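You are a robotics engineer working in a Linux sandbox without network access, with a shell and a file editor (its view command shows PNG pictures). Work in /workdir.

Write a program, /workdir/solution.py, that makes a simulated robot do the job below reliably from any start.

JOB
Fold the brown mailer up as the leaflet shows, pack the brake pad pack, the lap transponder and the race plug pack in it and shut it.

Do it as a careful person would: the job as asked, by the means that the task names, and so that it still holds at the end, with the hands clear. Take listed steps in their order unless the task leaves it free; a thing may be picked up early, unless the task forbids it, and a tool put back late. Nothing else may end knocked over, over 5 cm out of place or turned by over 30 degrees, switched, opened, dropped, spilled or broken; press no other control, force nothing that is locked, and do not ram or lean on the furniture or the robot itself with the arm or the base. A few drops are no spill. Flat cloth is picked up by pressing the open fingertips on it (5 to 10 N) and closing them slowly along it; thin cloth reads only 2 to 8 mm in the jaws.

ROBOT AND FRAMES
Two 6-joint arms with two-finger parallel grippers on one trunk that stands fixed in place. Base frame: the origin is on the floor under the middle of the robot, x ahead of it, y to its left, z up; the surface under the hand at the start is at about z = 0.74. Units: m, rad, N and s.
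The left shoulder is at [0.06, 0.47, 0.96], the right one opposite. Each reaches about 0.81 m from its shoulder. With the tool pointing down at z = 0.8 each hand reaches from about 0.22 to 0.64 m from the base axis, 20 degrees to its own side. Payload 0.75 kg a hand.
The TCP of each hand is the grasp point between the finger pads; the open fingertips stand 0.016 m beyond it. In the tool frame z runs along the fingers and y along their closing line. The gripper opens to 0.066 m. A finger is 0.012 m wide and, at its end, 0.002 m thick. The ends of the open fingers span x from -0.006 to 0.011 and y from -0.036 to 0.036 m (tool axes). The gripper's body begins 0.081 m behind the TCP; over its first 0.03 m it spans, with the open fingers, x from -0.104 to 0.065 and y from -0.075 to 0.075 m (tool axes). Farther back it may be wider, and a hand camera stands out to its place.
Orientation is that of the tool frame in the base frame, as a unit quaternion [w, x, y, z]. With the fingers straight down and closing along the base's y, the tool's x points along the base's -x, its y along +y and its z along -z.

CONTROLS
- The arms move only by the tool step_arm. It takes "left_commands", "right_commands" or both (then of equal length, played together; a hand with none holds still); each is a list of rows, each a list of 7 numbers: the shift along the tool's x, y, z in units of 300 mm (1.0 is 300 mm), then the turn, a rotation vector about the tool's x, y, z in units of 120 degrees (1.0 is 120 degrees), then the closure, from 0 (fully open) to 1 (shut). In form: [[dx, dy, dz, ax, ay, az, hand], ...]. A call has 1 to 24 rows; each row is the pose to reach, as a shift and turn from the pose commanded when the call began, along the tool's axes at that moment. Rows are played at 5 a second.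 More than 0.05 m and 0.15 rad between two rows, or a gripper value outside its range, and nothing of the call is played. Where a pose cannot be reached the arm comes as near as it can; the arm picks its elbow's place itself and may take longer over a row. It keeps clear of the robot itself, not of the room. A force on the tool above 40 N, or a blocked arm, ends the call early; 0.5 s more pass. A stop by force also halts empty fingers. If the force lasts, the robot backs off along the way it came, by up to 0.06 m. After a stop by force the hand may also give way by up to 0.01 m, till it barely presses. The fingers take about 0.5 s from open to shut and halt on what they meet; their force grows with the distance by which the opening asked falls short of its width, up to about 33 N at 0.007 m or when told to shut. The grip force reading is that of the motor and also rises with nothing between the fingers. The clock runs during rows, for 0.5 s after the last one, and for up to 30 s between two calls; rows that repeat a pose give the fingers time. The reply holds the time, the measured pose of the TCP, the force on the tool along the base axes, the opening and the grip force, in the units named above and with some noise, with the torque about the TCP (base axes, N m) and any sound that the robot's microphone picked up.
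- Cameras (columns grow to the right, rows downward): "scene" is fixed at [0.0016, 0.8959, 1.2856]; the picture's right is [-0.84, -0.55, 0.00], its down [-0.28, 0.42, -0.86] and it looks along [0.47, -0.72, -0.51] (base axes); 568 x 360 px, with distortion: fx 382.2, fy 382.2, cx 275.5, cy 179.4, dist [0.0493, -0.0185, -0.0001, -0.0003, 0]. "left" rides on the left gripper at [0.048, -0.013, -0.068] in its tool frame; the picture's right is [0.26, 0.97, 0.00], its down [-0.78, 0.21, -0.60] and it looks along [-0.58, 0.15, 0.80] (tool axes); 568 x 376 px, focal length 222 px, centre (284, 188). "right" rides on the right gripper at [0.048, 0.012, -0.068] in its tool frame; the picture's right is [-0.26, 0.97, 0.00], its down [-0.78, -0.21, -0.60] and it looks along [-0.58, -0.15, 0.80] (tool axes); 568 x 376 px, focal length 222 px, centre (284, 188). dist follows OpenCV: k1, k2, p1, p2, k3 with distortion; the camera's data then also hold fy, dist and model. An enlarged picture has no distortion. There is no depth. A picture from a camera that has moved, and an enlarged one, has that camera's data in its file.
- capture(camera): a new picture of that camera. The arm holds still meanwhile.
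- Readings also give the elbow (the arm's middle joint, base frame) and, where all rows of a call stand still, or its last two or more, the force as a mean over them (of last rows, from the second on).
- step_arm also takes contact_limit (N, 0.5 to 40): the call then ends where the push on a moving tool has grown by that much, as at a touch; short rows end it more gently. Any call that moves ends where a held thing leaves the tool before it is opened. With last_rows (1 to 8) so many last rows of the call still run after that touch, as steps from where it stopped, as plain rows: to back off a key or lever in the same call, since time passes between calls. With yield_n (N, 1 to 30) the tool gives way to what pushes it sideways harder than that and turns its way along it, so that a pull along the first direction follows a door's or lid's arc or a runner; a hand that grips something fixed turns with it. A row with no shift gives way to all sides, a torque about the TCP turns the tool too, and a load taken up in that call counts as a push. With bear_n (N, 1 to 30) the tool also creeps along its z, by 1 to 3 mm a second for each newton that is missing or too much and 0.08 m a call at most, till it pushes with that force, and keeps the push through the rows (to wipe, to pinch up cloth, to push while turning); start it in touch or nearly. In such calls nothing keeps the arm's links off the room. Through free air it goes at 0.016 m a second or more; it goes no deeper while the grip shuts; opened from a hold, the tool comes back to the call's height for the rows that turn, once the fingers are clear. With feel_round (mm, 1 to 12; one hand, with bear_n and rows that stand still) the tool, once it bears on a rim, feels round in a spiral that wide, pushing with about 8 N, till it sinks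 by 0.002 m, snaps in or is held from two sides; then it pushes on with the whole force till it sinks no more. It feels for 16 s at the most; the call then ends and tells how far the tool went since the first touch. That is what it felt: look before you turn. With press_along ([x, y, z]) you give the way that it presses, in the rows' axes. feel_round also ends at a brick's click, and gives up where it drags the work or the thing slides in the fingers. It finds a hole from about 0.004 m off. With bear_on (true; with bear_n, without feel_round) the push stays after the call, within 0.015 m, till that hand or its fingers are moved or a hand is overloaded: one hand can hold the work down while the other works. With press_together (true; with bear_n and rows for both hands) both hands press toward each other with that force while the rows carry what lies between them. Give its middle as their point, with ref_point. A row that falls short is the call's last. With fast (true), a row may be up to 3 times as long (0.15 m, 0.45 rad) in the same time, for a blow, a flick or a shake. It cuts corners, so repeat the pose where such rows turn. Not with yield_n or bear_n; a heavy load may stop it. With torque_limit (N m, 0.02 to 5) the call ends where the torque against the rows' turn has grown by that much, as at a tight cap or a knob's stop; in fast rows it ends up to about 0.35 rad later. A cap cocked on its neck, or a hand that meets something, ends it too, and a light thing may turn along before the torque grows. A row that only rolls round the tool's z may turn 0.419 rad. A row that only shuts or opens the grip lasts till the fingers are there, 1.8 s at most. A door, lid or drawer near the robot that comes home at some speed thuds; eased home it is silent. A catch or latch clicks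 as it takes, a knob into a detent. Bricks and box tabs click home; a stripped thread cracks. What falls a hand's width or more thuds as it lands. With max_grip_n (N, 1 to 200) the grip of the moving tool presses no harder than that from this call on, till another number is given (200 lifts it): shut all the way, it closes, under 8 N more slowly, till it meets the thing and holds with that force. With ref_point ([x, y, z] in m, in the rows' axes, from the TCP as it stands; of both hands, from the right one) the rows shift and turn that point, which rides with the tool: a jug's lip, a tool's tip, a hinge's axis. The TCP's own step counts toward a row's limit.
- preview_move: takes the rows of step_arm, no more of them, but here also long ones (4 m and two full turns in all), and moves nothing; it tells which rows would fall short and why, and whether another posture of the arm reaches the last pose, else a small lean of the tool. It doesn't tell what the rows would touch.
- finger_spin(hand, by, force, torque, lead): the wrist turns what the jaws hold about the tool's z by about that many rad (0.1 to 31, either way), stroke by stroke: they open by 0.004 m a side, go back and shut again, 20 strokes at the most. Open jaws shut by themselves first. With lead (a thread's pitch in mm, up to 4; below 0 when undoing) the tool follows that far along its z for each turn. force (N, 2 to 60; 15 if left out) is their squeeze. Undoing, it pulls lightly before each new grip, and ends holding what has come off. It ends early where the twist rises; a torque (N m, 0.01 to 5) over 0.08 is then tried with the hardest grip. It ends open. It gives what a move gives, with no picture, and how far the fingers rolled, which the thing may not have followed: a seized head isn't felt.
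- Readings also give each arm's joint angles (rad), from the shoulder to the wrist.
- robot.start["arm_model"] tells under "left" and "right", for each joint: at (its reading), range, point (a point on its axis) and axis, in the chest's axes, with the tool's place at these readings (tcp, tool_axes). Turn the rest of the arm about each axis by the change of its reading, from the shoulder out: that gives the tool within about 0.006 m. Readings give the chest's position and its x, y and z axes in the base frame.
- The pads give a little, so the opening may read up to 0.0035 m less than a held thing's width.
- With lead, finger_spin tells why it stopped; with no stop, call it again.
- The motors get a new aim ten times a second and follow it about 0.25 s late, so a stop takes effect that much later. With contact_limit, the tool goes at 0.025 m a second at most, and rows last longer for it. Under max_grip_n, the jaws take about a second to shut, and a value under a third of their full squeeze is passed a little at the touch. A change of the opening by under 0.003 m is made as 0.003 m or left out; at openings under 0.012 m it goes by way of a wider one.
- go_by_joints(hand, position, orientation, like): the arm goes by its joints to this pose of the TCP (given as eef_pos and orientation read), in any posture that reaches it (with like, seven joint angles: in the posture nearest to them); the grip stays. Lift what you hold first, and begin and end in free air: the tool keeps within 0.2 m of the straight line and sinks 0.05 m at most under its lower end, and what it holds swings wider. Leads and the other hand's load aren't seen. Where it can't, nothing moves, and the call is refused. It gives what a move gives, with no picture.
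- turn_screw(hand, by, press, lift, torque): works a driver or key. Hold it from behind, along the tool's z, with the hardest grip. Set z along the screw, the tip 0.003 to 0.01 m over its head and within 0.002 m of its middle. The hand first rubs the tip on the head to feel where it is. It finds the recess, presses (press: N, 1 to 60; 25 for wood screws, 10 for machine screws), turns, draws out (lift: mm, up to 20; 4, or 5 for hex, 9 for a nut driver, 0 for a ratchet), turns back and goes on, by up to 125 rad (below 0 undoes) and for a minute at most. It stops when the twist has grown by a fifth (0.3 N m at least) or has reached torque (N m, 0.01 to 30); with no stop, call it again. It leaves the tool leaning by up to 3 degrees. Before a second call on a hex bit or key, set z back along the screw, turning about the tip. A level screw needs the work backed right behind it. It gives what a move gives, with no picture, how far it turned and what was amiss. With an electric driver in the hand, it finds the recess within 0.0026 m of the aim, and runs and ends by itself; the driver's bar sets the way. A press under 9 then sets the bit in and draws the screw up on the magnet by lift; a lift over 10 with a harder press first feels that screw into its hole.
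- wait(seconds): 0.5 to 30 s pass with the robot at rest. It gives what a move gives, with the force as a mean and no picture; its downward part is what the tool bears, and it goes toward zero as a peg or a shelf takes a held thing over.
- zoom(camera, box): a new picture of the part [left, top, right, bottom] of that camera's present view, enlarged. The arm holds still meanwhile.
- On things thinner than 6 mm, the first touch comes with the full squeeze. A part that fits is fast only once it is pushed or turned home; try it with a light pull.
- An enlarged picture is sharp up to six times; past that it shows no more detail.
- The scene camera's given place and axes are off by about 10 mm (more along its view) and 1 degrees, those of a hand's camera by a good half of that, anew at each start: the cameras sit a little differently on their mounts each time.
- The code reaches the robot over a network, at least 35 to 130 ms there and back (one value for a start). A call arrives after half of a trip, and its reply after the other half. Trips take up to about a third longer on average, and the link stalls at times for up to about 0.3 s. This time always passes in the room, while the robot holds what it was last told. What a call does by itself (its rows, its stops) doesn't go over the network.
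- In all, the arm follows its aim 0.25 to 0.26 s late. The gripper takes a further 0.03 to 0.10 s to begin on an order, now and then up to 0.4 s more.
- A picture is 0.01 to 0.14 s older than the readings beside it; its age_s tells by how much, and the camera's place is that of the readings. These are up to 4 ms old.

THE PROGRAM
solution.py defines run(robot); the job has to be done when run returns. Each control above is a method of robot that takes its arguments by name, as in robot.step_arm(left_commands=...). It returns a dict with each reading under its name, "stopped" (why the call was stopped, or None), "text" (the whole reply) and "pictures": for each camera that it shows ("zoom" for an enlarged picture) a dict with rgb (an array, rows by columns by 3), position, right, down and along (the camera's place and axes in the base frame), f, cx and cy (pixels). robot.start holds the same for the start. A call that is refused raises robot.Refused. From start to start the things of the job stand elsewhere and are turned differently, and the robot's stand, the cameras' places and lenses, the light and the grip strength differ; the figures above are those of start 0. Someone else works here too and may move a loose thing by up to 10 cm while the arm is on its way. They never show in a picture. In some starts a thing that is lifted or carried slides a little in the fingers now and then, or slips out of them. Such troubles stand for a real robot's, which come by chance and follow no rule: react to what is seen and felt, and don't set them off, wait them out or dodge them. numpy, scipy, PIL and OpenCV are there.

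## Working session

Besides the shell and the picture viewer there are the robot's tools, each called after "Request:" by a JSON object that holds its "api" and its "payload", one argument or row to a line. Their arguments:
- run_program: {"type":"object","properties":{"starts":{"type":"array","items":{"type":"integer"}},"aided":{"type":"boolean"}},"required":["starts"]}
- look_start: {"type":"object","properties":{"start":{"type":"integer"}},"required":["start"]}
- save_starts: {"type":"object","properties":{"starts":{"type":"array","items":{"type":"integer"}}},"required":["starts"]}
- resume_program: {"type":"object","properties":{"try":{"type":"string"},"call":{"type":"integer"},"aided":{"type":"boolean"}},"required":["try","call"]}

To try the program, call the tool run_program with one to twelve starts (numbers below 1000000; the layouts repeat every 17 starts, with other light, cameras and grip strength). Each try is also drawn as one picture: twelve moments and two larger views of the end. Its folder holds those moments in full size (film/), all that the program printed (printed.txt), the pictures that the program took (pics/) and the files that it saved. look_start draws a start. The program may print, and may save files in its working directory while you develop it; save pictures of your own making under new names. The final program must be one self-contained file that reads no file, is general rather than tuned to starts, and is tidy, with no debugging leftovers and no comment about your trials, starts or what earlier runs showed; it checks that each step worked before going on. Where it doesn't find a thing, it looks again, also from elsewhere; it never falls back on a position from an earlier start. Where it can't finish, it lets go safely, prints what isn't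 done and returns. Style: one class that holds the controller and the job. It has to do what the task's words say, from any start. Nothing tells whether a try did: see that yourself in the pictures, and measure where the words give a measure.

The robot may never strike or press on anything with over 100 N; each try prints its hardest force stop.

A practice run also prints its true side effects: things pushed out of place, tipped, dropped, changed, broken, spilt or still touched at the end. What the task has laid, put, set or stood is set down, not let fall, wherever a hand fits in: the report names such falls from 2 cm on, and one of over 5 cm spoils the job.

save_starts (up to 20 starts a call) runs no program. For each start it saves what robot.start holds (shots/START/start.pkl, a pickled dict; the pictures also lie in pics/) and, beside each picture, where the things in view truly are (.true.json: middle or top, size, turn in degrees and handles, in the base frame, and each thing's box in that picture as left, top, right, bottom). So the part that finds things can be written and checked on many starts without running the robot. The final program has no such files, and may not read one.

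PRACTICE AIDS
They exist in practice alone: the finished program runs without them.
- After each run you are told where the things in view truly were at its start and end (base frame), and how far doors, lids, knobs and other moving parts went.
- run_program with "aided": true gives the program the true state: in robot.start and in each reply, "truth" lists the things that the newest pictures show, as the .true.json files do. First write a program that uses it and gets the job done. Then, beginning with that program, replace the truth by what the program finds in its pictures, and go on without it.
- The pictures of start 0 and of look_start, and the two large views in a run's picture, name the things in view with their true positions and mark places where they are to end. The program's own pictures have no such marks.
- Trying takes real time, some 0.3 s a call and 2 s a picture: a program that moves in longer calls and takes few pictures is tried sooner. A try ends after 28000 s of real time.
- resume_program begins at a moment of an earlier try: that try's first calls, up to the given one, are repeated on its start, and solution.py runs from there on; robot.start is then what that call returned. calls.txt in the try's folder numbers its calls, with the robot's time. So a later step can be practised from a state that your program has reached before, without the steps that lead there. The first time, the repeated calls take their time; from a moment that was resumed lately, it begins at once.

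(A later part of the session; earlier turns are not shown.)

Request:
{"api": "run_program", "payload": {
  "starts": [4000,4001,4002,4003,4004,4005,4006,4007,4008,4009]
}}

```text
start 4000: the program ran to its end; ended at 821 s after 443 calls; force stops 0; side effects: none; picture: runs/078_start4000/film.png
truly, at the start (base frame, m): brown mailer middle [0.361, 0.004, 0.741], turned -90.0 degrees; brake pad pack middle [0.498, 0.306, 0.748], turned 74.0 degrees; brown mailer inside top [0.365, 0.004, 0.743], turned -90.0 degrees; lap transponder middle [0.56, -0.348, 0.749], turned 84.0 degrees; race plug pack middle [0.412, -0.36, 0.751], turned 53.0 degrees; brown mailer left outer wall middle [0.362, 0.122, 0.741], turned to -0.0 degrees (shut 90.0, open 0.0); brown mailer left wall top middle [0.363, 0.155, 0.741], turned to 0.0 degrees (shut 90.0, open 0.0); brown mailer left front ear middle [0.28, 0.113, 0.741], turned to -0.0 degrees (shut 90.0, open 0.0); brown mailer left inner wall middle [0.363, 0.187, 0.741], turned to 0.0 degrees (shut 90.0, open 0.0); brown mailer left back ear middle [0.444, 0.112, 0.741], turned to 0.0 degrees (shut 90.0, open 0.0); brown mailer right inner wall middle [0.36, -0.179, 0.741], turned to 0.0 degrees (shut 90.0, open 0.0); brown mailer right wall top middle [0.36, -0.147, 0.741], turned to 0.0 degrees (shut 90.0, open 0.0); brown mailer front wall middle [0.278, 0.005, 0.741], turned to 0.0 degrees (shut 90.0, open 0.0); brown mailer right outer wall middle [0.361, -0.114, 0.741], turned to -0.0 degrees (shut 90.0, open 0.0); brown mailer back wall middle [0.445, 0.003, 0.741], turned to -0.0 degrees (shut 90.0, open 0.0); brown mailer right back ear middle [0.443, -0.105, 0.741], turned to 0.0 degrees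 (shut 90.0, open 0.0)
truly, at the end (base frame, m): brown mailer middle [0.378, -0.005, 0.741], turned -90.0 degrees; brown mailer left wall top middle [0.378, 0.08, 0.801], turned to 81.9 degrees (shut 90.0, open 0.0); brown mailer right wall top middle [0.378, -0.09, 0.801], turned to 80.6 degrees (shut 90.0, open 0.0); brown mailer left outer wall middle [0.378, 0.083, 0.771], turned to 89.6 degrees (shut 90.0, open 0.0); brown mailer left inner wall middle [0.378, 0.076, 0.772], turned to 97.3 degrees (shut 90.0, open 0.0); brown mailer right outer wall middle [0.378, -0.094, 0.771], turned to 89.6 degrees (shut 90.0, open 0.0); brown mailer left lid wing middle [0.379, 0.071, 0.777], turned to 93.1 degrees (shut 90.0, open 0.0); brown mailer right lid wing middle [0.379, -0.082, 0.777], turned to 91.0 degrees (shut 90.0, open 0.0); brown mailer right inner wall middle [0.378, -0.087, 0.773], turned to 98.6 degrees (shut 90.0, open 0.0); brown mailer lid middle [0.378, -0.005, 0.798], turned to 91.2 degrees (shut 90.0, open 0.0); brown mailer front wall middle [0.323, -0.005, 0.771], turned to 89.2 degrees (shut 90.0, open 0.0); brown mailer tuck flap middle [0.326, -0.005, 0.77], turned to 88.3 degrees (shut 90.0, open 0.0); brown mailer back wall middle [0.431, -0.005, 0.771], turned to 91.2 degrees (shut 90.0, open 0.0)
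truly, parts that move: brown mailer left outer wall turns from 90 (shut) to 0 (open) degrees: -0 at the start, -0 to 90.4 on the way, 89.6 at the end; brown mailer left wall top turns from 90 (shut) to 0 (open) degrees: 0 at the start, -0.4 to 98.8 on the way, 81.9 at the end; brown mailer left front ear turns from 90 (shut) to 0 (open) degrees: -0 at the start, -37.2 to 158.1 on the way, 89.7 at the end; brown mailer left inner wall turns from 90 (shut) to 0 (open) degrees: 0 at the start, 0 to 103.1 on the way, 97.3 at the end; brown mailer left back ear turns from 90 (shut) to 0 (open) degrees: 0 at the start, -28.2 to 161.7 on the way, 89.8 at the end; brown mailer right inner wall turns from 90 (shut) to 0 (open) degrees: 0 at the start, 0 to 100.2 on the way, 98.6 at the end; brown mailer right wall top turns from 90 (shut) to 0 (open) degrees: 0 at the start, -0.4 to 98.4 on the way, 80.6 at the end; brown mailer front wall turns from 90 (shut) to 0 (open) degrees: 0 at the start, 0 to 149.1 on the way, 89.2 at the end
The mailer is folded, packed and shut.

start 4001: the program ran to its end; ended at 913 s after 481 calls; force stops 0; side effects: none; picture: runs/078_start4001/film.png
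truly, at the start (base frame, m): brown mailer middle [0.357, -0.155, 0.741], turned -86.0 degrees; brake pad pack middle [0.359, 0.323, 0.748], turned 158.0 degrees; brown mailer inside top [0.361, -0.155, 0.743], turned -86.0 degrees; lap transponder middle [0.557, -0.371, 0.749], turned 133.0 degrees; race plug pack middle [0.671, -0.309, 0.751], turned 116.0 degrees; brown mailer right wall top middle [0.366, -0.306, 0.741], turned to 0.0 degrees (shut 90.0, open 0.0); brown mailer right inner wall middle [0.368, -0.338, 0.741], turned to 0.0 degrees (shut 90.0, open 0.0); brown mailer right outer wall middle [0.364, -0.273, 0.741], turned to -0.0 degrees (shut 90.0, open 0.0); brown mailer right front ear middle [0.282, -0.269, 0.741], turned to -0.0 degrees (shut 90.0, open 0.0); brown mailer right back ear middle [0.446, -0.259, 0.741], turned to 0.0 degrees (shut 90.0, open 0.0); brown mailer front wall middle [0.274, -0.161, 0.741], turned to -0.0 degrees (shut 90.0, open 0.0); brown mailer left inner wall middle [0.345, 0.027, 0.741], turned to 0.0 degrees (shut 90.0, open 0.0); brown mailer left wall top middle [0.347, -0.005, 0.741], turned to 0.0 degrees (shut 90.0, open 0.0); brown mailer left front ear middle [0.268, -0.052, 0.741], turned to -0.0 degrees (shut 90.0, open 0.0); brown mailer back wall middle [0.44, -0.15, 0.741], turned to -0.0 degrees (shut 90.0, open 0.0); brown mailer left outer wall middle [0.349, -0.038, 0.741], turned to -0.0 degrees (shut 90.0, open 0.0)
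truly, at the end (base frame, m): brown mailer middle [0.379, -0.004, 0.741], turned -89.0 degrees; brown mailer left wall top middle [0.377, 0.081, 0.801], turned to 80.9 degrees (shut 90.0, open 0.0); brown mailer right wall top middle [0.381, -0.089, 0.801], turned to 80.4 degrees (shut 90.0, open 0.0); brown mailer left outer wall middle [0.377, 0.084, 0.771], turned to 89.6 degrees (shut 90.0, open 0.0); brown mailer left inner wall middle [0.377, 0.077, 0.773], turned to 98.3 degrees (shut 90.0, open 0.0); brown mailer left lid wing middle [0.378, 0.072, 0.777], turned to 92.9 degrees (shut 90.0, open 0.0); brown mailer right outer wall middle [0.381, -0.093, 0.771], turned to 89.6 degrees (shut 90.0, open 0.0); brown mailer right inner wall middle [0.381, -0.086, 0.773], turned to 98.9 degrees (shut 90.0, open 0.0); brown mailer lid middle [0.379, -0.004, 0.798], turned to 91.2 degrees (shut 90.0, open 0.0); brown mailer front wall middle [0.325, -0.005, 0.771], turned to 89.2 degrees (shut 90.0, open 0.0); brown mailer tuck flap middle [0.328, -0.005, 0.77], turned to 88.3 degrees (shut 90.0, open 0.0); brown mailer back wall middle [0.432, -0.003, 0.771], turned to 91.2 degrees (shut 90.0, open 0.0)
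truly, parts that move: brown mailer right wall top turns from 90 (shut) to 0 (open) degrees: 0 at the start, -0.4 to 97.7 on the way, 80.4 at the end; brown mailer right inner wall turns from 90 (shut) to 0 (open) degrees: 0 at the start, 0 to 110.2 on the way, 98.9 at the end; brown mailer right outer wall turns from 90 (shut) to 0 (open) degrees: -0 at the start, -0 to 90.4 on the way, 89.6 at the end; brown mailer right front ear turns from 90 (shut) to 0 (open) degrees: -0 at the start, -37.6 to 159.8 on the way, 89.5 at the end; brown mailer right back ear turns from 90 (shut) to 0 (open) degrees: 0 at the start, -23.8 to 159.1 on the way, 89.5 at the end; brown mailer front wall turns from 90 (shut) to 0 (open) degrees: -0 at the start, -0 to 149.2 on the way, 89.2 at the end; brown mailer left inner wall turns from 90 (shut) to 0 (open) degrees: 0 at the start, 0 to 102.9 on the way, 98.3 at the end; brown mailer left wall top turns from 90 (shut) to 0 (open) degrees: 0 at the start, -0.4 to 98.6 on the way, 80.9 at the end
The mailer is folded, packed and shut.

start 4002: the program ran to its end; ended at 522 s after 279 calls; force stops 0; side effects: none; picture: runs/078_start4002/film.png
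truly, at the start (base frame, m): brown mailer middle [0.307, -0.162, 0.741], turned -102.0 degrees; brake pad pack middle [0.426, 0.186, 0.748], turned -173.0 degrees; brown mailer inside top [0.311, -0.163, 0.743], turned -102.0 degrees; lap transponder middle [0.445, -0.453, 0.749], turned 169.0 degrees; race plug pack middle [0.231, -0.442, 0.751], turned 79.0 degrees; brown mailer left front ear middle [0.249, -0.039, 0.741], turned to -0.0 degrees (shut 90.0, open 0.0); brown mailer left outer wall middle [0.331, -0.047, 0.741], turned to -0.0 degrees (shut 90.0, open 0.0); brown mailer left wall top middle [0.338, -0.014, 0.741], turned to 0.0 degrees (shut 90.0, open 0.0); brown mailer left inner wall middle [0.344, 0.017, 0.741], turned to 0.0 degrees (shut 90.0, open 0.0); brown mailer front wall middle [0.225, -0.145, 0.741], turned to -0.0 degrees (shut 90.0, open 0.0); brown mailer left back ear middle [0.409, -0.073, 0.741], turned to 0.0 degrees (shut 90.0, open 0.0); brown mailer back wall middle [0.389, -0.179, 0.741], turned to -0.0 degrees (shut 90.0, open 0.0); brown mailer left lid wing middle [0.489, -0.1, 0.741], turned to 0.0 degrees (shut 90.0, open 0.0); brown mailer right front ear middle [0.204, -0.252, 0.741], turned to -0.0 degrees (shut 90.0, open 0.0); brown mailer right outer wall middle [0.283, -0.278, 0.741], turned to -0.0 degrees (shut 90.0, open 0.0); brown mailer lid middle [0.469, -0.196, 0.741], turned to -0.0 degrees (shut 90.0, open 0.0)
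truly, at the end (base frame, m): brown mailer middle [0.386, -0.006, 0.741], turned -89.0 degrees; brake pad pack middle [0.498, 0.298, 0.748], turned -173.0 degrees; brown mailer inside top [0.39, -0.006, 0.743], turned -89.0 degrees; lap transponder middle [0.445, -0.453, 0.749], turned 169.0 degrees; race plug pack middle [0.231, -0.442, 0.751], turned 79.0 degrees; brown mailer right lid wing middle [0.44, -0.104, 0.853], turned to 0.1 degrees (shut 90.0, open 0.0); brown mailer left lid wing middle [0.437, 0.093, 0.853], turned to 0.1 degrees (shut 90.0, open 0.0); brown mailer tuck flap middle [0.433, -0.006, 0.931], turned to -0.0 degrees (shut 90.0, open 0.0); brown mailer right wall top middle [0.387, -0.091, 0.801], turned to 80.6 degrees (shut 90.0, open 0.0); brown mailer left front ear middle [0.353, 0.077, 0.77], turned to 94.1 degrees (shut 90.0, open 0.0); brown mailer left inner wall middle [0.383, 0.177, 0.743], turned to 0.3 degrees (shut 90.0, open 0.0); brown mailer right outer wall middle [0.387, -0.095, 0.771], turned to 89.6 degrees (shut 90.0, open 0.0); brown mailer right inner wall middle [0.387, -0.088, 0.773], turned to 98.6 degrees (shut 90.0, open 0.0); brown mailer left wall top middle [0.384, 0.145, 0.742], turned to -0.3 degrees (shut 90.0, open 0.0); brown mailer lid middle [0.438, -0.005, 0.853], turned to 5.7 degrees (shut 90.0, open 0.0); brown mailer right back ear middle [0.418, -0.091, 0.77], turned to 89.5 degrees (shut 90.0, open 0.0)
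truly, parts that move: brown mailer left front ear turns from 90 (shut) to 0 (open) degrees: -0 at the start, -36.7 to 160.4 on the way, 94.1 at the end; brown mailer left outer wall turns from 90 (shut) to 0 (open) degrees: -0 at the start, -0 to 3 on the way, 0.7 at the end; brown mailer left wall top turns from 90 (shut) to 0 (open) degrees: 0 at the start, -0.4 to 0 on the way, -0.3 at the end; brown mailer left inner wall turns from 90 (shut) to 0 (open) degrees: 0 at the start, -0.1 to 0.5 on the way, 0.3 at the end; brown mailer front wall turns from 90 (shut) to 0 (open) degrees: -0 at the start, -0 to 149 on the way, 88 at the end; brown mailer left back ear turns from 90 (shut) to 0 (open) degrees: 0 at the start, -31.1 to 161.1 on the way, 95.1 at the end; brown mailer back wall turns from 90 (shut) to 0 (open) degrees: -0 at the start, -0 to 149.2 on the way, 88 at the end; brown mailer left lid wing turns from 90 (shut) to 0 (open) degrees: 0 at the start, -0.3 to 12.1 on the way, 0.1 at the end
Stopped: the right side wall did not lock. Not done: the side walls; packing the brake pad pack; packing the lap transponder; packing the race plug pack; the lid's wings; shutting the lid.

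start 4003: the program ran to its end; ended at 890 s after 465 calls; force stops 1, the hardest at 40 N; side effects: none; picture: runs/078_start4003/film.png
truly, at the start (base frame, m): brown mailer middle [0.371, -0.079, 0.741], turned -109.0 degrees; brake pad pack middle [0.504, 0.258, 0.748], turned -168.0 degrees; brown mailer inside top [0.374, -0.08, 0.743], turned -109.0 degrees; lap transponder middle [0.604, -0.308, 0.749], turned -151.0 degrees; race plug pack middle [0.42, -0.351, 0.751], turned 123.0 degrees; brown mailer right inner wall middle [0.31, -0.252, 0.741], turned to 0.0 degrees (shut 90.0, open 0.0); brown mailer right wall top middle [0.321, -0.221, 0.741], turned to 0.0 degrees (shut 90.0, open 0.0); brown mailer right back ear middle [0.412, -0.208, 0.741], turned to 0.0 degrees (shut 90.0, open 0.0); brown mailer right outer wall middle [0.332, -0.19, 0.741], turned to -0.0 degrees (shut 90.0, open 0.0); brown mailer right lid wing middle [0.495, -0.226, 0.741], turned to 0.0 degrees (shut 90.0, open 0.0); brown mailer left front ear middle [0.329, 0.051, 0.741], turned to -0.0 degrees (shut 90.0, open 0.0); brown mailer left outer wall middle [0.409, 0.033, 0.741], turned to -0.0 degrees (shut 90.0, open 0.0); brown mailer left wall top middle [0.42, 0.064, 0.741], turned to 0.0 degrees (shut 90.0, open 0.0); brown mailer left inner wall middle [0.431, 0.094, 0.741], turned to 0.0 degrees (shut 90.0, open 0.0); brown mailer front wall middle [0.292, -0.051, 0.741], turned to 0.0 degrees (shut 90.0, open 0.0); brown mailer right front ear middle [0.257, -0.154, 0.741], turned to -0.0 degrees (shut 90.0, open 0.0)
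truly, at the end (base frame, m): brown mailer middle [0.387, -0.005, 0.741], turned -88.0 degrees; brown mailer left wall top middle [0.384, 0.08, 0.801], turned to 81.9 degrees (shut 90.0, open 0.0); brown mailer right wall top middle [0.39, -0.09, 0.801], turned to 78.9 degrees (shut 90.0, open 0.0); brown mailer left outer wall middle [0.384, 0.084, 0.771], turned to 89.6 degrees (shut 90.0, open 0.0); brown mailer left lid wing middle [0.384, 0.073, 0.778], turned to 89.4 degrees (shut 90.0, open 0.0); brown mailer left inner wall middle [0.384, 0.077, 0.772], turned to 97.3 degrees (shut 90.0, open 0.0); brown mailer right outer wall middle [0.39, -0.093, 0.771], turned to 89.6 degrees (shut 90.0, open 0.0); brown mailer right lid wing middle [0.39, -0.081, 0.778], turned to 92.4 degrees (shut 90.0, open 0.0); brown mailer right inner wall middle [0.39, -0.086, 0.773], turned to 100.3 degrees (shut 90.0, open 0.0); brown mailer lid middle [0.387, -0.005, 0.8], turned to 89.8 degrees (shut 90.0, open 0.0); brown mailer tuck flap middle [0.335, -0.006, 0.773], turned to 89.8 degrees (shut 90.0, open 0.0); brown mailer front wall middle [0.332, -0.007, 0.771], turned to 89.2 degrees (shut 90.0, open 0.0); brown mailer back wall middle [0.44, -0.003, 0.771], turned to 91.1 degrees (shut 90.0, open 0.0)
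truly, parts that move: brown mailer right inner wall turns from 90 (shut) to 0 (open) degrees: 0 at the start, 0 to 111.7 on the way, 100.3 at the end; brown mailer right wall top turns from 90 (shut) to 0 (open) degrees: 0 at the start, -0.4 to 89.9 on the way, 78.9 at the end; brown mailer right back ear turns from 90 (shut) to 0 (open) degrees: 0 at the start, -28.3 to 160.6 on the way, 89.5 at the end; brown mailer right outer wall turns from 90 (shut) to 0 (open) degrees: -0 at the start, -0.1 to 90.4 on the way, 89.6 at the end; brown mailer right lid wing turns from 90 (shut) to 0 (open) degrees: 0 at the start, 0 to 156.6 on the way, 92.4 at the end; brown mailer left front ear turns from 90 (shut) to 0 (open) degrees: -0 at the start, -41.5 to 159.5 on the way, 89.7 at the end; brown mailer left outer wall turns from 90 (shut) to 0 (open) degrees: -0 at the start, -0 to 90.5 on the way, 89.6 at the end; brown mailer left wall top turns from 90 (shut) to 0 (open) degrees: 0 at the start, -0.5 to 99 on the way, 81.9 at the end
The mailer is folded, packed and shut.

start 4004: the program ran to its end; ended at 846 s after 463 calls; force stops 0; side effects: none; picture: runs/078_start4004/film.png
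truly, at the start (base frame, m): brown mailer middle [0.289, -0.092, 0.741], turned -91.0 degrees; brake pad pack middle [0.464, 0.287, 0.748], turned 44.0 degrees; brown mailer inside top [0.293, -0.092, 0.743], turned -91.0 degrees; lap transponder middle [0.386, -0.411, 0.749], turned -176.0 degrees; race plug pack middle [0.273, -0.49, 0.751], turned -62.0 degrees; brown mailer left back ear middle [0.373, 0.016, 0.741], turned to 0.0 degrees (shut 90.0, open 0.0); brown mailer left outer wall middle [0.291, 0.026, 0.741], turned to -0.0 degrees (shut 90.0, open 0.0); brown mailer left wall top middle [0.292, 0.059, 0.741], turned to 0.0 degrees (shut 90.0, open 0.0); brown mailer left inner wall middle [0.293, 0.091, 0.741], turned to 0.0 degrees (shut 90.0, open 0.0); brown mailer left lid wing middle [0.457, 0.004, 0.741], turned to 0.0 degrees (shut 90.0, open 0.0); brown mailer back wall middle [0.373, -0.093, 0.741], turned to -0.0 degrees (shut 90.0, open 0.0); brown mailer left front ear middle [0.209, 0.018, 0.741], turned to -0.0 degrees (shut 90.0, open 0.0); brown mailer lid middle [0.455, -0.094, 0.741], turned to -0.0 degrees (shut 90.0, open 0.0); brown mailer front wall middle [0.206, -0.09, 0.741], turned to -0.0 degrees (shut 90.0, open 0.0); brown mailer right inner wall middle [0.286, -0.275, 0.741], turned to 0.0 degrees (shut 90.0, open 0.0); brown mailer tuck flap middle [0.533, -0.096, 0.741], turned to -0.0 degrees (shut 90.0, open 0.0)
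truly, at the end (base frame, m): brown mailer middle [0.38, -0.002, 0.741], turned -88.0 degrees; brown mailer left wall top middle [0.378, 0.083, 0.801], turned to 80.9 degrees (shut 90.0, open 0.0); brown mailer right wall top middle [0.383, -0.087, 0.801], turned to 81.0 degrees (shut 90.0, open 0.0); brown mailer left outer wall middle [0.378, 0.086, 0.771], turned to 89.6 degrees (shut 90.0, open 0.0); brown mailer right outer wall middle [0.383, -0.091, 0.771], turned to 89.6 degrees (shut 90.0, open 0.0); brown mailer left inner wall middle [0.378, 0.079, 0.773], turned to 98.3 degrees (shut 90.0, open 0.0); brown mailer left lid wing middle [0.379, 0.074, 0.777], turned to 92.0 degrees (shut 90.0, open 0.0); brown mailer right lid wing middle [0.383, -0.079, 0.777], turned to 91.0 degrees (shut 90.0, open 0.0); brown mailer right inner wall middle [0.383, -0.084, 0.773], turned to 98.3 degrees (shut 90.0, open 0.0); brown mailer lid middle [0.381, -0.002, 0.798], turned to 91.4 degrees (shut 90.0, open 0.0); brown mailer front wall middle [0.326, -0.004, 0.771], turned to 89.3 degrees (shut 90.0, open 0.0); brown mailer tuck flap middle [0.329, -0.004, 0.77], turned to 88.2 degrees (shut 90.0, open 0.0); brown mailer back wall middle [0.434, -0.001, 0.771], turned to 91.1 degrees (shut 90.0, open 0.0)
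truly, parts that move: brown mailer left back ear turns from 90 (shut) to 0 (open) degrees: 0 at the start, -28 to 159.4 on the way, 89.5 at the end; brown mailer left outer wall turns from 90 (shut) to 0 (open) degrees: -0 at the start, -0 to 90.4 on the way, 89.6 at the end; brown mailer left wall top turns from 90 (shut) to 0 (open) degrees: 0 at the start, -0.4 to 98.9 on the way, 80.9 at the end; brown mailer left inner wall turns from 90 (shut) to 0 (open) degrees: 0 at the start, 0 to 102.1 on the way, 98.3 at the end; brown mailer left lid wing turns from 90 (shut) to 0 (open) degrees: 0 at the start, -0.9 to 155.9 on the way, 92 at the end; brown mailer back wall turns from 90 (shut) to 0 (open) degrees: -0 at the start, -0 to 148.4 on the way, 91.1 at the end; brown mailer left front ear turns from 90 (shut) to 0 (open) degrees: -0 at the start, -34.5 to 159.7 on the way, 89.5 at the end; brown mailer lid turns from 90 (shut) to 0 (open) degrees: -0 at the start, -7.7 to 91.4 on the way, 91.4 at the end
The mailer is folded, packed and shut.

start 4005: the program ran to its end; ended at 912 s after 504 calls; force stops 0; side effects: none; picture: runs/078_start4005/film.png
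truly, at the start (base frame, m): brown mailer middle [0.313, 0.008, 0.741], turned -106.0 degrees; brake pad pack middle [0.423, 0.289, 0.748], turned 158.0 degrees; brown mailer inside top [0.316, 0.007, 0.743], turned -106.0 degrees; lap transponder middle [0.517, -0.174, 0.749], turned -13.0 degrees; race plug pack middle [0.397, -0.292, 0.751], turned 153.0 degrees; brown mailer right back ear middle [0.361, -0.119, 0.741], turned to 0.0 degrees (shut 90.0, open 0.0); brown mailer right lid wing middle [0.444, -0.133, 0.741], turned to 0.0 degrees (shut 90.0, open 0.0); brown mailer right wall top middle [0.27, -0.137, 0.741], turned to 0.0 degrees (shut 90.0, open 0.0); brown mailer right inner wall middle [0.261, -0.167, 0.741], turned to 0.0 degrees (shut 90.0, open 0.0); brown mailer right outer wall middle [0.28, -0.105, 0.741], turned to -0.0 degrees (shut 90.0, open 0.0); brown mailer back wall middle [0.393, -0.015, 0.741], turned to -0.0 degrees (shut 90.0, open 0.0); brown mailer lid middle [0.471, -0.038, 0.741], turned to -0.0 degrees (shut 90.0, open 0.0); brown mailer left outer wall middle [0.346, 0.122, 0.741], turned to -0.0 degrees (shut 90.0, open 0.0); brown mailer left wall top middle [0.355, 0.153, 0.741], turned to 0.0 degrees (shut 90.0, open 0.0); brown mailer right front ear middle [0.203, -0.073, 0.741], turned to -0.0 degrees (shut 90.0, open 0.0); brown mailer tuck flap middle [0.546, -0.06, 0.741], turned to -0.0 degrees (shut 90.0, open 0.0)
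truly, at the end (base frame, m): brown mailer middle [0.378, -0.002, 0.741], turned -89.0 degrees; brown mailer left wall top middle [0.377, 0.083, 0.801], turned to 83.0 degrees (shut 90.0, open 0.0); brown mailer right wall top middle [0.379, -0.087, 0.801], turned to 81.4 degrees (shut 90.0, open 0.0); brown mailer left outer wall middle [0.377, 0.087, 0.771], turned to 89.6 degrees (shut 90.0, open 0.0); brown mailer left lid wing middle [0.377, 0.075, 0.777], turned to 91.7 degrees (shut 90.0, open 0.0); brown mailer left inner wall middle [0.377, 0.08, 0.772], turned to 96.3 degrees (shut 90.0, open 0.0); brown mailer right outer wall middle [0.379, -0.09, 0.771], turned to 89.6 degrees (shut 90.0, open 0.0); brown mailer right inner wall middle [0.379, -0.083, 0.773], turned to 97.9 degrees (shut 90.0, open 0.0); brown mailer right lid wing middle [0.379, -0.078, 0.777], turned to 93.1 degrees (shut 90.0, open 0.0); brown mailer lid middle [0.378, -0.002, 0.799], turned to 90.9 degrees (shut 90.0, open 0.0); brown mailer tuck flap middle [0.326, -0.002, 0.771], turned to 88.7 degrees (shut 90.0, open 0.0); brown mailer front wall middle [0.323, -0.002, 0.771], turned to 89.3 degrees (shut 90.0, open 0.0); brown mailer back wall middle [0.431, -0.001, 0.771], turned to 91.1 degrees (shut 90.0, open 0.0); mailer leaflet middle [0.739, -0.04, 0.873], turned -100.0 degrees
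truly, parts that move: brown mailer right back ear turns from 90 (shut) to 0 (open) degrees: 0 at the start, -31.7 to 158.7 on the way, 89.5 at the end; brown mailer right lid wing turns from 90 (shut) to 0 (open) degrees: 0 at the start, -1.3 to 157.8 on the way, 93.1 at the end; brown mailer right wall top turns from 90 (shut) to 0 (open) degrees: 0 at the start, -0.4 to 98.5 on the way, 81.4 at the end; brown mailer right inner wall turns from 90 (shut) to 0 (open) degrees: 0 at the start, 0 to 99.2 on the way, 97.9 at the end; brown mailer right outer wall turns from 90 (shut) to 0 (open) degrees: -0 at the start, -0 to 90.5 on the way, 89.6 at the end; brown mailer back wall turns from 90 (shut) to 0 (open) degrees: -0 at the start, -0 to 149.3 on the way, 91.1 at the end; brown mailer lid turns from 90 (shut) to 0 (open) degrees: -0 at the start, -8.3 to 90.9 on the way, 90.9 at the end; brown mailer left outer wall turns from 90 (shut) to 0 (open) degrees: -0 at the start, -0 to 90.5 on the way, 89.6 at the end
The mailer is folded, packed and shut.

start 4006: the program ran to its end; ended at 868 s after 474 calls; force stops 0; side effects: none; picture: runs/078_start4006/film.png
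truly, at the start (base frame, m): brown mailer middle [0.362, 0.023, 0.741], turned -63.0 degrees; brake pad pack middle [0.442, 0.347, 0.748], turned -152.0 degrees; brown mailer inside top [0.366, 0.025, 0.743], turned -63.0 degrees; lap transponder middle [0.511, -0.215, 0.749], turned -81.0 degrees; race plug pack middle [0.331, -0.394, 0.751], turned -152.0 degrees; brown mailer left back ear middle [0.386, 0.157, 0.741], turned to 0.0 degrees (shut 90.0, open 0.0); brown mailer right inner wall middle [0.445, -0.14, 0.741], turned to 0.0 degrees (shut 90.0, open 0.0); brown mailer back wall middle [0.437, 0.061, 0.741], turned to -0.0 degrees (shut 90.0, open 0.0); brown mailer left outer wall middle [0.309, 0.128, 0.741], turned to -0.0 degrees (shut 90.0, open 0.0); brown mailer left lid wing middle [0.466, 0.186, 0.741], turned to 0.0 degrees (shut 90.0, open 0.0); brown mailer right wall top middle [0.431, -0.112, 0.741], turned to 0.0 degrees (shut 90.0, open 0.0); brown mailer left wall top middle [0.294, 0.157, 0.741], turned to 0.0 degrees (shut 90.0, open 0.0); brown mailer lid middle [0.51, 0.098, 0.741], turned to -0.0 degrees (shut 90.0, open 0.0); brown mailer right front ear middle [0.338, -0.111, 0.741], turned to -0.0 degrees (shut 90.0, open 0.0); brown mailer right outer wall middle [0.416, -0.082, 0.741], turned to -0.0 degrees (shut 90.0, open 0.0); brown mailer left inner wall middle [0.279, 0.186, 0.741], turned to 0.0 degrees (shut 90.0, open 0.0)
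truly, at the end (base frame, m): brown mailer middle [0.38, -0.003, 0.741], turned -86.0 degrees; brown mailer left wall top middle [0.374, 0.082, 0.801], turned to 81.6 degrees (shut 90.0, open 0.0); brown mailer right wall top middle [0.385, -0.088, 0.801], turned to 81.8 degrees (shut 90.0, open 0.0); brown mailer left outer wall middle [0.374, 0.085, 0.771], turned to 89.6 degrees (shut 90.0, open 0.0); brown mailer left inner wall middle [0.375, 0.078, 0.773], turned to 97.6 degrees (shut 90.0, open 0.0); brown mailer right outer wall middle [0.385, -0.091, 0.771], turned to 89.6 degrees (shut 90.0, open 0.0); brown mailer right inner wall middle [0.385, -0.084, 0.772], turned to 97.4 degrees (shut 90.0, open 0.0); brown mailer right lid wing middle [0.385, -0.079, 0.777], turned to 93.2 degrees (shut 90.0, open 0.0); brown mailer lid middle [0.38, -0.003, 0.798], turned to 91.3 degrees (shut 90.0, open 0.0); brown mailer front wall middle [0.325, -0.007, 0.771], turned to 89.2 degrees (shut 90.0, open 0.0); brown mailer tuck flap middle [0.328, -0.006, 0.77], turned to 88.3 degrees (shut 90.0, open 0.0); brown mailer back wall middle [0.433, 0.0, 0.771], turned to 91.2 degrees (shut 90.0, open 0.0)
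truly, parts that move: brown mailer left back ear turns from 90 (shut) to 0 (open) degrees: 0 at the start, -28 to 160.4 on the way, 90 at the end; brown mailer right inner wall turns from 90 (shut) to 0 (open) degrees: 0 at the start, 0 to 101.5 on the way, 97.4 at the end; brown mailer back wall turns from 90 (shut) to 0 (open) degrees: -0 at the start, -0 to 148.4 on the way, 91.2 at the end; brown mailer left outer wall turns from 90 (shut) to 0 (open) degrees: -0 at the start, -0 to 90.4 on the way, 89.6 at the end; brown mailer left lid wing turns from 90 (shut) to 0 (open) degrees: 0 at the start, -0.1 to 157.5 on the way, 91.9 at the end; brown mailer right wall top turns from 90 (shut) to 0 (open) degrees: 0 at the start, -0.4 to 98.6 on the way, 81.8 at the end; brown mailer left wall top turns from 90 (shut) to 0 (open) degrees: 0 at the start, -0.4 to 98.2 on the way, 81.6 at the end; brown mailer lid turns from 90 (shut) to 0 (open) degrees: -0 at the start, -8.9 to 91.3 on the way, 91.3 at the end
The mailer is folded, packed and shut.

start 4007: the program ran to its end; ended at 872 s after 471 calls; force stops 0; side effects: none; picture: runs/078_start4007/film.png
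truly, at the start (base frame, m): brown mailer middle [0.344, 0.044, 0.741], turned -107.0 degrees; brake pad pack middle [0.38, 0.339, 0.748], turned 122.0 degrees; brown mailer inside top [0.348, 0.043, 0.743], turned -107.0 degrees; lap transponder middle [0.403, -0.258, 0.749], turned 148.0 degrees; race plug pack middle [0.564, -0.339, 0.751], turned -107.0 degrees; brown mailer right inner wall middle [0.29, -0.131, 0.741], turned to 0.0 degrees (shut 90.0, open 0.0); brown mailer right wall top middle [0.3, -0.1, 0.741], turned to 0.0 degrees (shut 90.0, open 0.0); brown mailer right outer wall middle [0.309, -0.068, 0.741], turned to -0.0 degrees (shut 90.0, open 0.0); brown mailer right back ear middle [0.391, -0.084, 0.741], turned to 0.0 degrees (shut 90.0, open 0.0); brown mailer right front ear middle [0.234, -0.035, 0.741], turned to -0.0 degrees (shut 90.0, open 0.0); brown mailer front wall middle [0.265, 0.069, 0.741], turned to 0.0 degrees (shut 90.0, open 0.0); brown mailer right lid wing middle [0.474, -0.099, 0.741], turned to 0.0 degrees (shut 90.0, open 0.0); brown mailer left front ear middle [0.298, 0.172, 0.741], turned to -0.0 degrees (shut 90.0, open 0.0); brown mailer back wall middle [0.424, 0.02, 0.741], turned to -0.0 degrees (shut 90.0, open 0.0); brown mailer left outer wall middle [0.379, 0.157, 0.741], turned to -0.0 degrees (shut 90.0, open 0.0); brown mailer left wall top middle [0.389, 0.189, 0.741], turned to 0.0 degrees (shut 90.0, open 0.0)
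truly, at the end (base frame, m): brown mailer middle [0.374, -0.005, 0.741], turned -88.0 degrees; brown mailer left wall top middle [0.372, 0.081, 0.801], turned to 81.0 degrees (shut 90.0, open 0.0); brown mailer right wall top middle [0.377, -0.09, 0.801], turned to 80.4 degrees (shut 90.0, open 0.0); brown mailer left outer wall middle [0.371, 0.084, 0.771], turned to 89.6 degrees (shut 90.0, open 0.0); brown mailer left lid wing middle [0.372, 0.072, 0.778], turned to 92.0 degrees (shut 90.0, open 0.0); brown mailer left inner wall middle [0.372, 0.077, 0.773], turned to 98.2 degrees (shut 90.0, open 0.0); brown mailer right outer wall middle [0.377, -0.093, 0.771], turned to 89.6 degrees (shut 90.0, open 0.0); brown mailer right lid wing middle [0.377, -0.08, 0.778], turned to 93.2 degrees (shut 90.0, open 0.0); brown mailer right inner wall middle [0.376, -0.086, 0.773], turned to 98.8 degrees (shut 90.0, open 0.0); brown mailer lid middle [0.375, -0.005, 0.799], turned to 90.4 degrees (shut 90.0, open 0.0); brown mailer tuck flap middle [0.323, -0.006, 0.772], turned to 89.1 degrees (shut 90.0, open 0.0); brown mailer front wall middle [0.32, -0.006, 0.771], turned to 89.3 degrees (shut 90.0, open 0.0); brown mailer back wall middle [0.427, -0.003, 0.771], turned to 91.1 degrees (shut 90.0, open 0.0)
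truly, parts that move: brown mailer right inner wall turns from 90 (shut) to 0 (open) degrees: 0 at the start, 0 to 100.3 on the way, 98.8 at the end; brown mailer right wall top turns from 90 (shut) to 0 (open) degrees: 0 at the start, -0.4 to 95.5 on the way, 80.4 at the end; brown mailer right outer wall turns from 90 (shut) to 0 (open) degrees: -0 at the start, -0.1 to 90.5 on the way, 89.6 at the end; brown mailer right back ear turns from 90 (shut) to 0 (open) degrees: 0 at the start, -31.5 to 157.9 on the way, 89.5 at the end; brown mailer right front ear turns from 90 (shut) to 0 (open) degrees: -0 at the start, -37.6 to 160.6 on the way, 89.5 at the end; brown mailer front wall turns from 90 (shut) to 0 (open) degrees: 0 at the start, 0 to 149.2 on the way, 89.3 at the end; brown mailer right lid wing turns from 90 (shut) to 0 (open) degrees: 0 at the start, -0.5 to 158 on the way, 93.2 at the end; brown mailer left front ear turns from 90 (shut) to 0 (open) degrees: -0 at the start, -37.6 to 158.9 on the way, 89.7 at the end
The mailer is folded, packed and shut.

start 4008: the program ran to its end; ended at 922 s after 490 calls; force stops 0; side effects: none; picture: runs/078_start4008/film.png
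truly, at the start (base frame, m): brown mailer middle [0.332, -0.048, 0.741], turned -109.0 degrees; brake pad pack middle [0.39, 0.221, 0.748], turned 121.0 degrees; brown mailer inside top [0.336, -0.049, 0.743], turned -109.0 degrees; lap transponder middle [0.36, -0.365, 0.749], turned 113.0 degrees; race plug pack middle [0.388, -0.457, 0.751], turned -20.0 degrees; brown mailer left front ear middle [0.289, 0.081, 0.741], turned to -0.0 degrees (shut 90.0, open 0.0); brown mailer front wall middle [0.253, -0.021, 0.741], turned to 0.0 degrees (shut 90.0, open 0.0); brown mailer left outer wall middle [0.37, 0.064, 0.741], turned to -0.0 degrees (shut 90.0, open 0.0); brown mailer right lid wing middle [0.458, -0.194, 0.741], turned to 0.0 degrees (shut 90.0, open 0.0); brown mailer left wall top middle [0.38, 0.095, 0.741], turned to 0.0 degrees (shut 90.0, open 0.0); brown mailer left inner wall middle [0.39, 0.126, 0.741], turned to 0.0 degrees (shut 90.0, open 0.0); brown mailer right back ear middle [0.375, -0.177, 0.741], turned to 0.0 degrees (shut 90.0, open 0.0); brown mailer right inner wall middle [0.274, -0.221, 0.741], turned to 0.0 degrees (shut 90.0, open 0.0); brown mailer left back ear middle [0.445, 0.029, 0.741], turned to 0.0 degrees (shut 90.0, open 0.0); brown mailer back wall middle [0.411, -0.075, 0.741], turned to -0.0 degrees (shut 90.0, open 0.0); brown mailer right wall top middle [0.284, -0.191, 0.741], turned to 0.0 degrees (shut 90.0, open 0.0)
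truly, at the end (base frame, m): brown mailer middle [0.391, -0.004, 0.741], turned -87.0 degrees; brown mailer left wall top middle [0.386, 0.082, 0.801], turned to 80.8 degrees (shut 90.0, open 0.0); brown mailer right wall top middle [0.395, -0.089, 0.801], turned to 80.8 degrees (shut 90.0, open 0.0); brown mailer left outer wall middle [0.386, 0.085, 0.771], turned to 89.6 degrees (shut 90.0, open 0.0); brown mailer left inner wall middle [0.386, 0.078, 0.773], turned to 98.4 degrees (shut 90.0, open 0.0); brown mailer left lid wing middle [0.388, 0.072, 0.777], turned to 93.3 degrees (shut 90.0, open 0.0); brown mailer right outer wall middle [0.395, -0.092, 0.771], turned to 89.6 degrees (shut 90.0, open 0.0); brown mailer right inner wall middle [0.395, -0.085, 0.773], turned to 98.4 degrees (shut 90.0, open 0.0); brown mailer lid middle [0.391, -0.003, 0.798], turned to 91.4 degrees (shut 90.0, open 0.0); brown mailer front wall middle [0.336, -0.006, 0.771], turned to 89.3 degrees (shut 90.0, open 0.0); brown mailer tuck flap middle [0.339, -0.006, 0.77], turned to 88.1 degrees (shut 90.0, open 0.0); brown mailer back wall middle [0.444, -0.001, 0.771], turned to 91.0 degrees (shut 90.0, open 0.0); mailer leaflet middle [0.703, -0.181, 0.873], turned -97.0 degrees
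truly, parts that move: brown mailer left front ear turns from 90 (shut) to 0 (open) degrees: -0 at the start, -32.4 to 158.8 on the way, 89.5 at the end; brown mailer front wall turns from 90 (shut) to 0 (open) degrees: 0 at the start, 0 to 148 on the way, 89.3 at the end; brown mailer left outer wall turns from 90 (shut) to 0 (open) degrees: -0 at the start, -0 to 90.4 on the way, 89.6 at the end; brown mailer right lid wing turns from 90 (shut) to 0 (open) degrees: 0 at the start, 0 to 159.8 on the way, 89 at the end; brown mailer left wall top turns from 90 (shut) to 0 (open) degrees: 0 at the start, -0.5 to 98.6 on the way, 80.8 at the end; brown mailer left inner wall turns from 90 (shut) to 0 (open) degrees: 0 at the start, 0 to 102.3 on the way, 98.4 at the end; brown mailer right back ear turns from 90 (shut) to 0 (open) degrees: 0 at the start, -27.8 to 162.6 on the way, 89.5 at the end; brown mailer right inner wall turns from 90 (shut) to 0 (open) degrees: 0 at the start, 0 to 101.1 on the way, 98.4 at the end
The mailer is folded, packed and shut.

start 4009: the program ran to its end; ended at 837 s after 455 calls; force stops 0; side effects: none; picture: runs/078_start4009/film.png
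truly, at the start (base frame, m): brown mailer middle [0.359, 0.071, 0.741], turned -78.0 degrees; brake pad pack middle [0.332, 0.324, 0.748], turned 167.0 degrees; brown mailer inside top [0.363, 0.072, 0.743], turned -78.0 degrees; lap transponder middle [0.446, -0.355, 0.749], turned 59.0 degrees; race plug pack middle [0.297, -0.264, 0.751], turned 153.0 degrees; brown mailer front wall middle [0.277, 0.054, 0.741], turned to 0.0 degrees (shut 90.0, open 0.0); brown mailer right inner wall middle [0.397, -0.108, 0.741], turned to 0.0 degrees (shut 90.0, open 0.0); brown mailer left outer wall middle [0.334, 0.187, 0.741], turned to -0.0 degrees (shut 90.0, open 0.0); brown mailer right wall top middle [0.39, -0.076, 0.741], turned to 0.0 degrees (shut 90.0, open 0.0); brown mailer left front ear middle [0.256, 0.161, 0.741], turned to -0.0 degrees (shut 90.0, open 0.0); brown mailer back wall middle [0.441, 0.089, 0.741], turned to -0.0 degrees (shut 90.0, open 0.0); brown mailer left wall top middle [0.327, 0.219, 0.741], turned to 0.0 degrees (shut 90.0, open 0.0); brown mailer left back ear middle [0.417, 0.195, 0.741], turned to 0.0 degrees (shut 90.0, open 0.0); brown mailer right outer wall middle [0.383, -0.044, 0.741], turned to -0.0 degrees (shut 90.0, open 0.0); brown mailer right front ear middle [0.301, -0.052, 0.741], turned to -0.0 degrees (shut 90.0, open 0.0); brown mailer left inner wall middle [0.321, 0.251, 0.741], turned to 0.0 degrees (shut 90.0, open 0.0)
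truly, at the end (base frame, m): brown mailer middle [0.378, -0.001, 0.741], turned -89.0 degrees; brown mailer left wall top middle [0.377, 0.084, 0.801], turned to 81.2 degrees (shut 90.0, open 0.0); brown mailer right wall top middle [0.379, -0.087, 0.801], turned to 80.7 degrees (shut 90.0, open 0.0); brown mailer left outer wall middle [0.377, 0.087, 0.771], turned to 89.6 degrees (shut 90.0, open 0.0); brown mailer right outer wall middle [0.379, -0.09, 0.771], turned to 89.6 degrees (shut 90.0, open 0.0); brown mailer left inner wall middle [0.377, 0.08, 0.773], turned to 98.0 degrees (shut 90.0, open 0.0); brown mailer left lid wing middle [0.378, 0.075, 0.777], turned to 92.4 degrees (shut 90.0, open 0.0); brown mailer right inner wall middle [0.379, -0.083, 0.773], turned to 98.5 degrees (shut 90.0, open 0.0); brown mailer lid middle [0.378, -0.001, 0.798], turned to 91.2 degrees (shut 90.0, open 0.0); brown mailer front wall middle [0.323, -0.002, 0.771], turned to 89.2 degrees (shut 90.0, open 0.0); brown mailer tuck flap middle [0.326, -0.002, 0.77], turned to 88.3 degrees (shut 90.0, open 0.0); brown mailer back wall middle [0.431, -0.001, 0.771], turned to 91.2 degrees (shut 90.0, open 0.0)
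truly, parts that move: brown mailer front wall turns from 90 (shut) to 0 (open) degrees: 0 at the start, 0 to 150.8 on the way, 89.2 at the end; brown mailer right inner wall turns from 90 (shut) to 0 (open) degrees: 0 at the start, 0 to 105 on the way, 98.5 at the end; brown mailer left outer wall turns from 90 (shut) to 0 (open) degrees: -0 at the start, -0 to 90.4 on the way, 89.6 at the end; brown mailer right wall top turns from 90 (shut) to 0 (open) degrees: 0 at the start, -0.5 to 98.2 on the way, 80.7 at the end; brown mailer left front ear turns from 90 (shut) to 0 (open) degrees: -0 at the start, -44 to 160.3 on the way, 89.8 at the end; brown mailer back wall turns from 90 (shut) to 0 (open) degrees: -0 at the start, -0 to 148.2 on the way, 91.2 at the end; brown mailer left wall top turns from 90 (shut) to 0 (open) degrees: 0 at the start, -0.4 to 98.2 on the way, 81.2 at the end; brown mailer left back ear turns from 90 (shut) to 0 (open) degrees: 0 at the start, -27.8 to 158.3 on the way, 89.8 at the end
The mailer is folded, packed and shut.
```

View /workdir/runs/078_start4002/film.png

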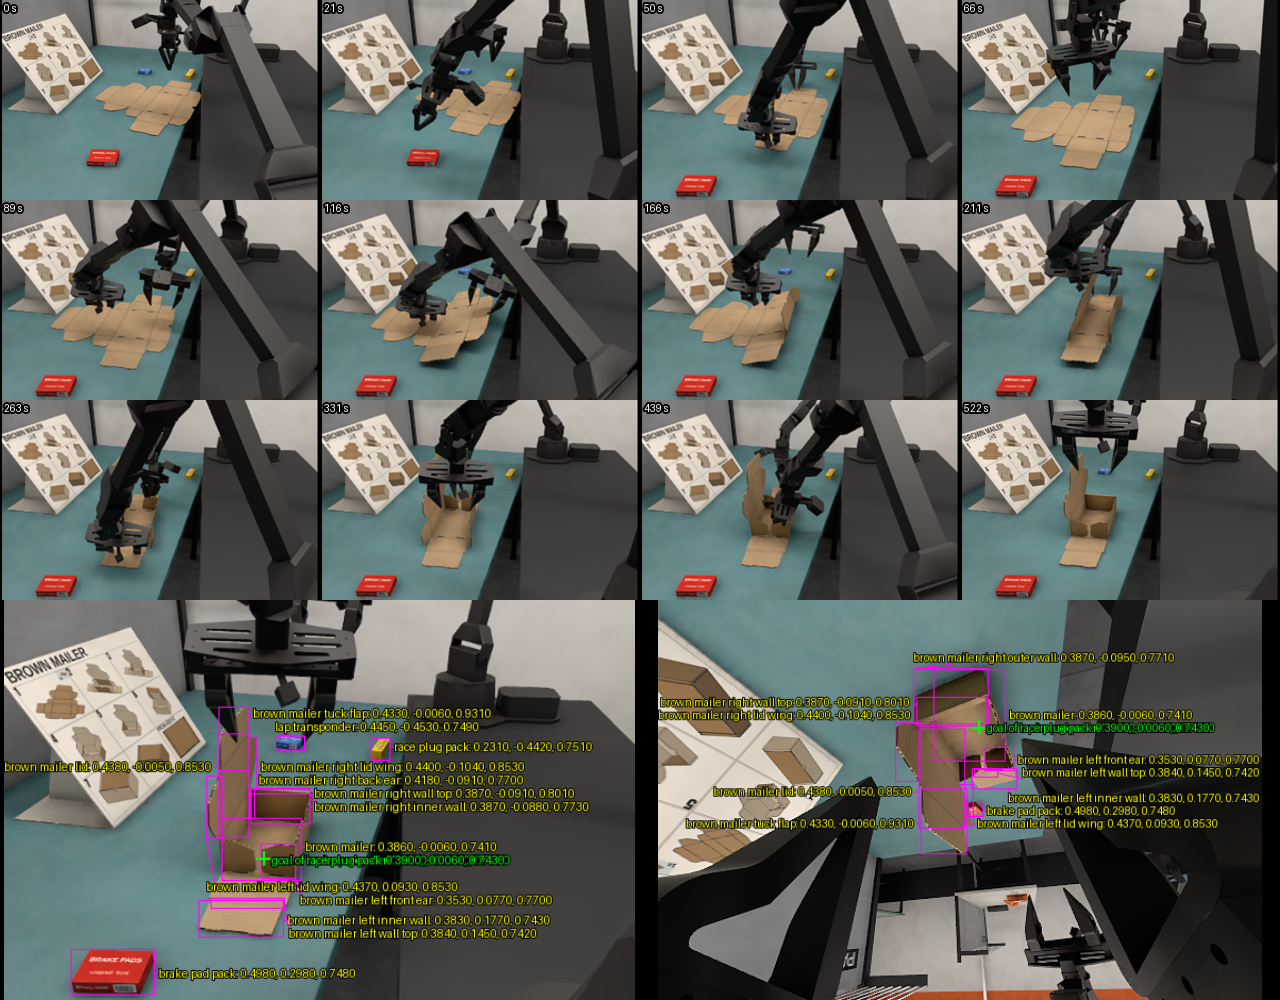

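```bash
cd /workdir && cp solution.py dev/old/final_078.py && ls runs/078_start4002 runs/078_start4002/pics | head -150 | tr '\n' ' '; echo; tail -90 runs/078_start4002/calls.txt | cut -c1-200
```

```text
runs/078_start4002: calls.txt film film.png pics printed.txt solution.py  runs/078_start4002/pics: 000_left.json 000_left.png 000_right.json 000_right.png 000_scene.json 000_scene.png 005_left.json 005_left.png 006_right.json 006_right.png 008_left.json 008_left.png 009_right.json 009_right.png 011_left.json 011_left.png 012_right.json 012_right.png 013_zoom.json 013_zoom.png 014_zoom.json 014_zoom.png 017_left.json 017_left.png 018_right.json 018_right.png 020_left.json 020_left.png 021_right.json 021_right.png 022_scene.json 022_scene.png 027_left.json 027_left.png 036_left.json 036_left.png 041_left.json 041_left.png 042_right.json 042_right.png 043_scene.json 043_scene.png 050_left.json 050_left.png 051_right.json 051_right.png 052_scene.json 052_scene.png 057_left.json 057_left.png 058_right.json 058_right.png 059_scene.json 059_scene.png 061_left.json 061_left.png 062_right.json 062_right.png 064_left.json 064_left.png 065_right.json 065_right.png 068_left.json 068_left.png 069_right.json 069_right.png 070_zoom.json 070_zoom.png 071_zoom.json 071_zoom.png 073_left.json 073_left.png 074_right.json 074_right.png 077_left.json 077_left.png 078_right.json 078_right.png 080_left.json 080_left.png 081_right.json 081_right.png 082_scene.json 082_scene.png 086_left.json 086_left.png 087_right.json 087_right.png 088_zoom.json 088_zoom.png 102_left.json 102_left.png 103_right.json 103_right.png 104_zoom.json 104_zoom.png 110_left.json 110_left.png 112_right.json 112_right.png 113_zoom.json 113_zoom.png 120_left.json 120_left.png 121_right.json 121_right.png 122_zoom.json 122_zoom.png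 131_left.json 131_left.png 132_right.json 132_right.png 133_zoom.json 133_zoom.png 139_left.json 139_left.png 140_right.json 140_right.png 141_zoom.json 141_zoom.png 153_left.json 153_left.png 154_right.json 154_right.png 155_zoom.json 155_zoom.png 168_left.json 168_left.png 169_right.json 169_right.png 170_zoom.json 170_zoom.png 173_left.json 173_left.png 174_right.json 174_right.png 175_zoom.json 175_zoom.png 185_left.json 185_left.png 186_right.json 
190 331.6 s zoom
191 336.0 s step_arm
192 340.0 s step_arm
193 343.9 s step_arm
194 350.4 s wait
195 353.3 s step_arm
196 355.3 s step_arm
197 357.4 s go_by_joints
198 357.5 s capture
199 357.6 s capture
200 357.7 s zoom
201 362.7 s go_by_joints
202 365.6 s step_arm
203 369.6 s step_arm
204 373.4 s step_arm
205 380.0 s wait
206 383.2 s step_arm
207 385.2 s step_arm
208 388.5 s go_by_joints
209 388.6 s capture
210 388.7 s capture
211 388.8 s zoom
212 393.8 s step_arm
213 396.9 s step_arm
214 398.4 s step_arm
215 400.0 s step_arm
216 400.1 s capture
217 400.1 s capture
218 400.2 s zoom
219 405.3 s step_arm
220 409.1 s step_arm
221 410.3 s step_arm
222 412.1 s step_arm
223 412.2 s capture
224 412.3 s capture
225 412.4 s zoom
226 415.9 s step_arm
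227 417.5 s step_arm
228 421.9 s step_arm
229 424.5 s step_arm
230 424.6 s capture
231 424.7 s capture
232 424.8 s zoom
233 429.8 s step_arm
234 431.6 s step_arm
235 433.2 s step_arm
236 438.6 s step_arm
237 442.2 s wait
238 444.9 s step_arm
239 445.9 s step_arm
240 446.7 s step_arm
241 446.8 s capture
242 446.9 s capture
243 447.0 s zoom
244 451.2 s step_arm
245 454.9 s step_arm
246 457.5 s wait
247 459.7 s step_arm
248 460.7 s step_arm
249 460.8 s capture
250 460.9 s capture
251 461.0 s zoom
252 467.3 s step_arm
253 471.1 s step_arm
254 474.9 s step_arm
255 476.1 s step_arm
256 478.3 s step_arm
257 481.7 s step_arm
258 481.8 s capture
259 481.9 s capture
260 482.0 s zoom
261 488.8 s step_arm
262 492.4 s step_arm
263 493.4 s step_arm
264 495.4 s step_arm
265 497.3 s step_arm
266 499.7 s step_arm
267 501.4 s step_arm
268 503.2 s step_arm
269 505.5 s step_arm
270 507.3 s step_arm
271 508.5 s step_arm
272 512.5 s step_arm
273 512.6 s capture
274 512.7 s capture
275 512.8 s zoom
276 515.5 s go_by_joints
277 518.1 s step_arm
278 518.9 s go_by_joints
279 521.5 s step_arm
```

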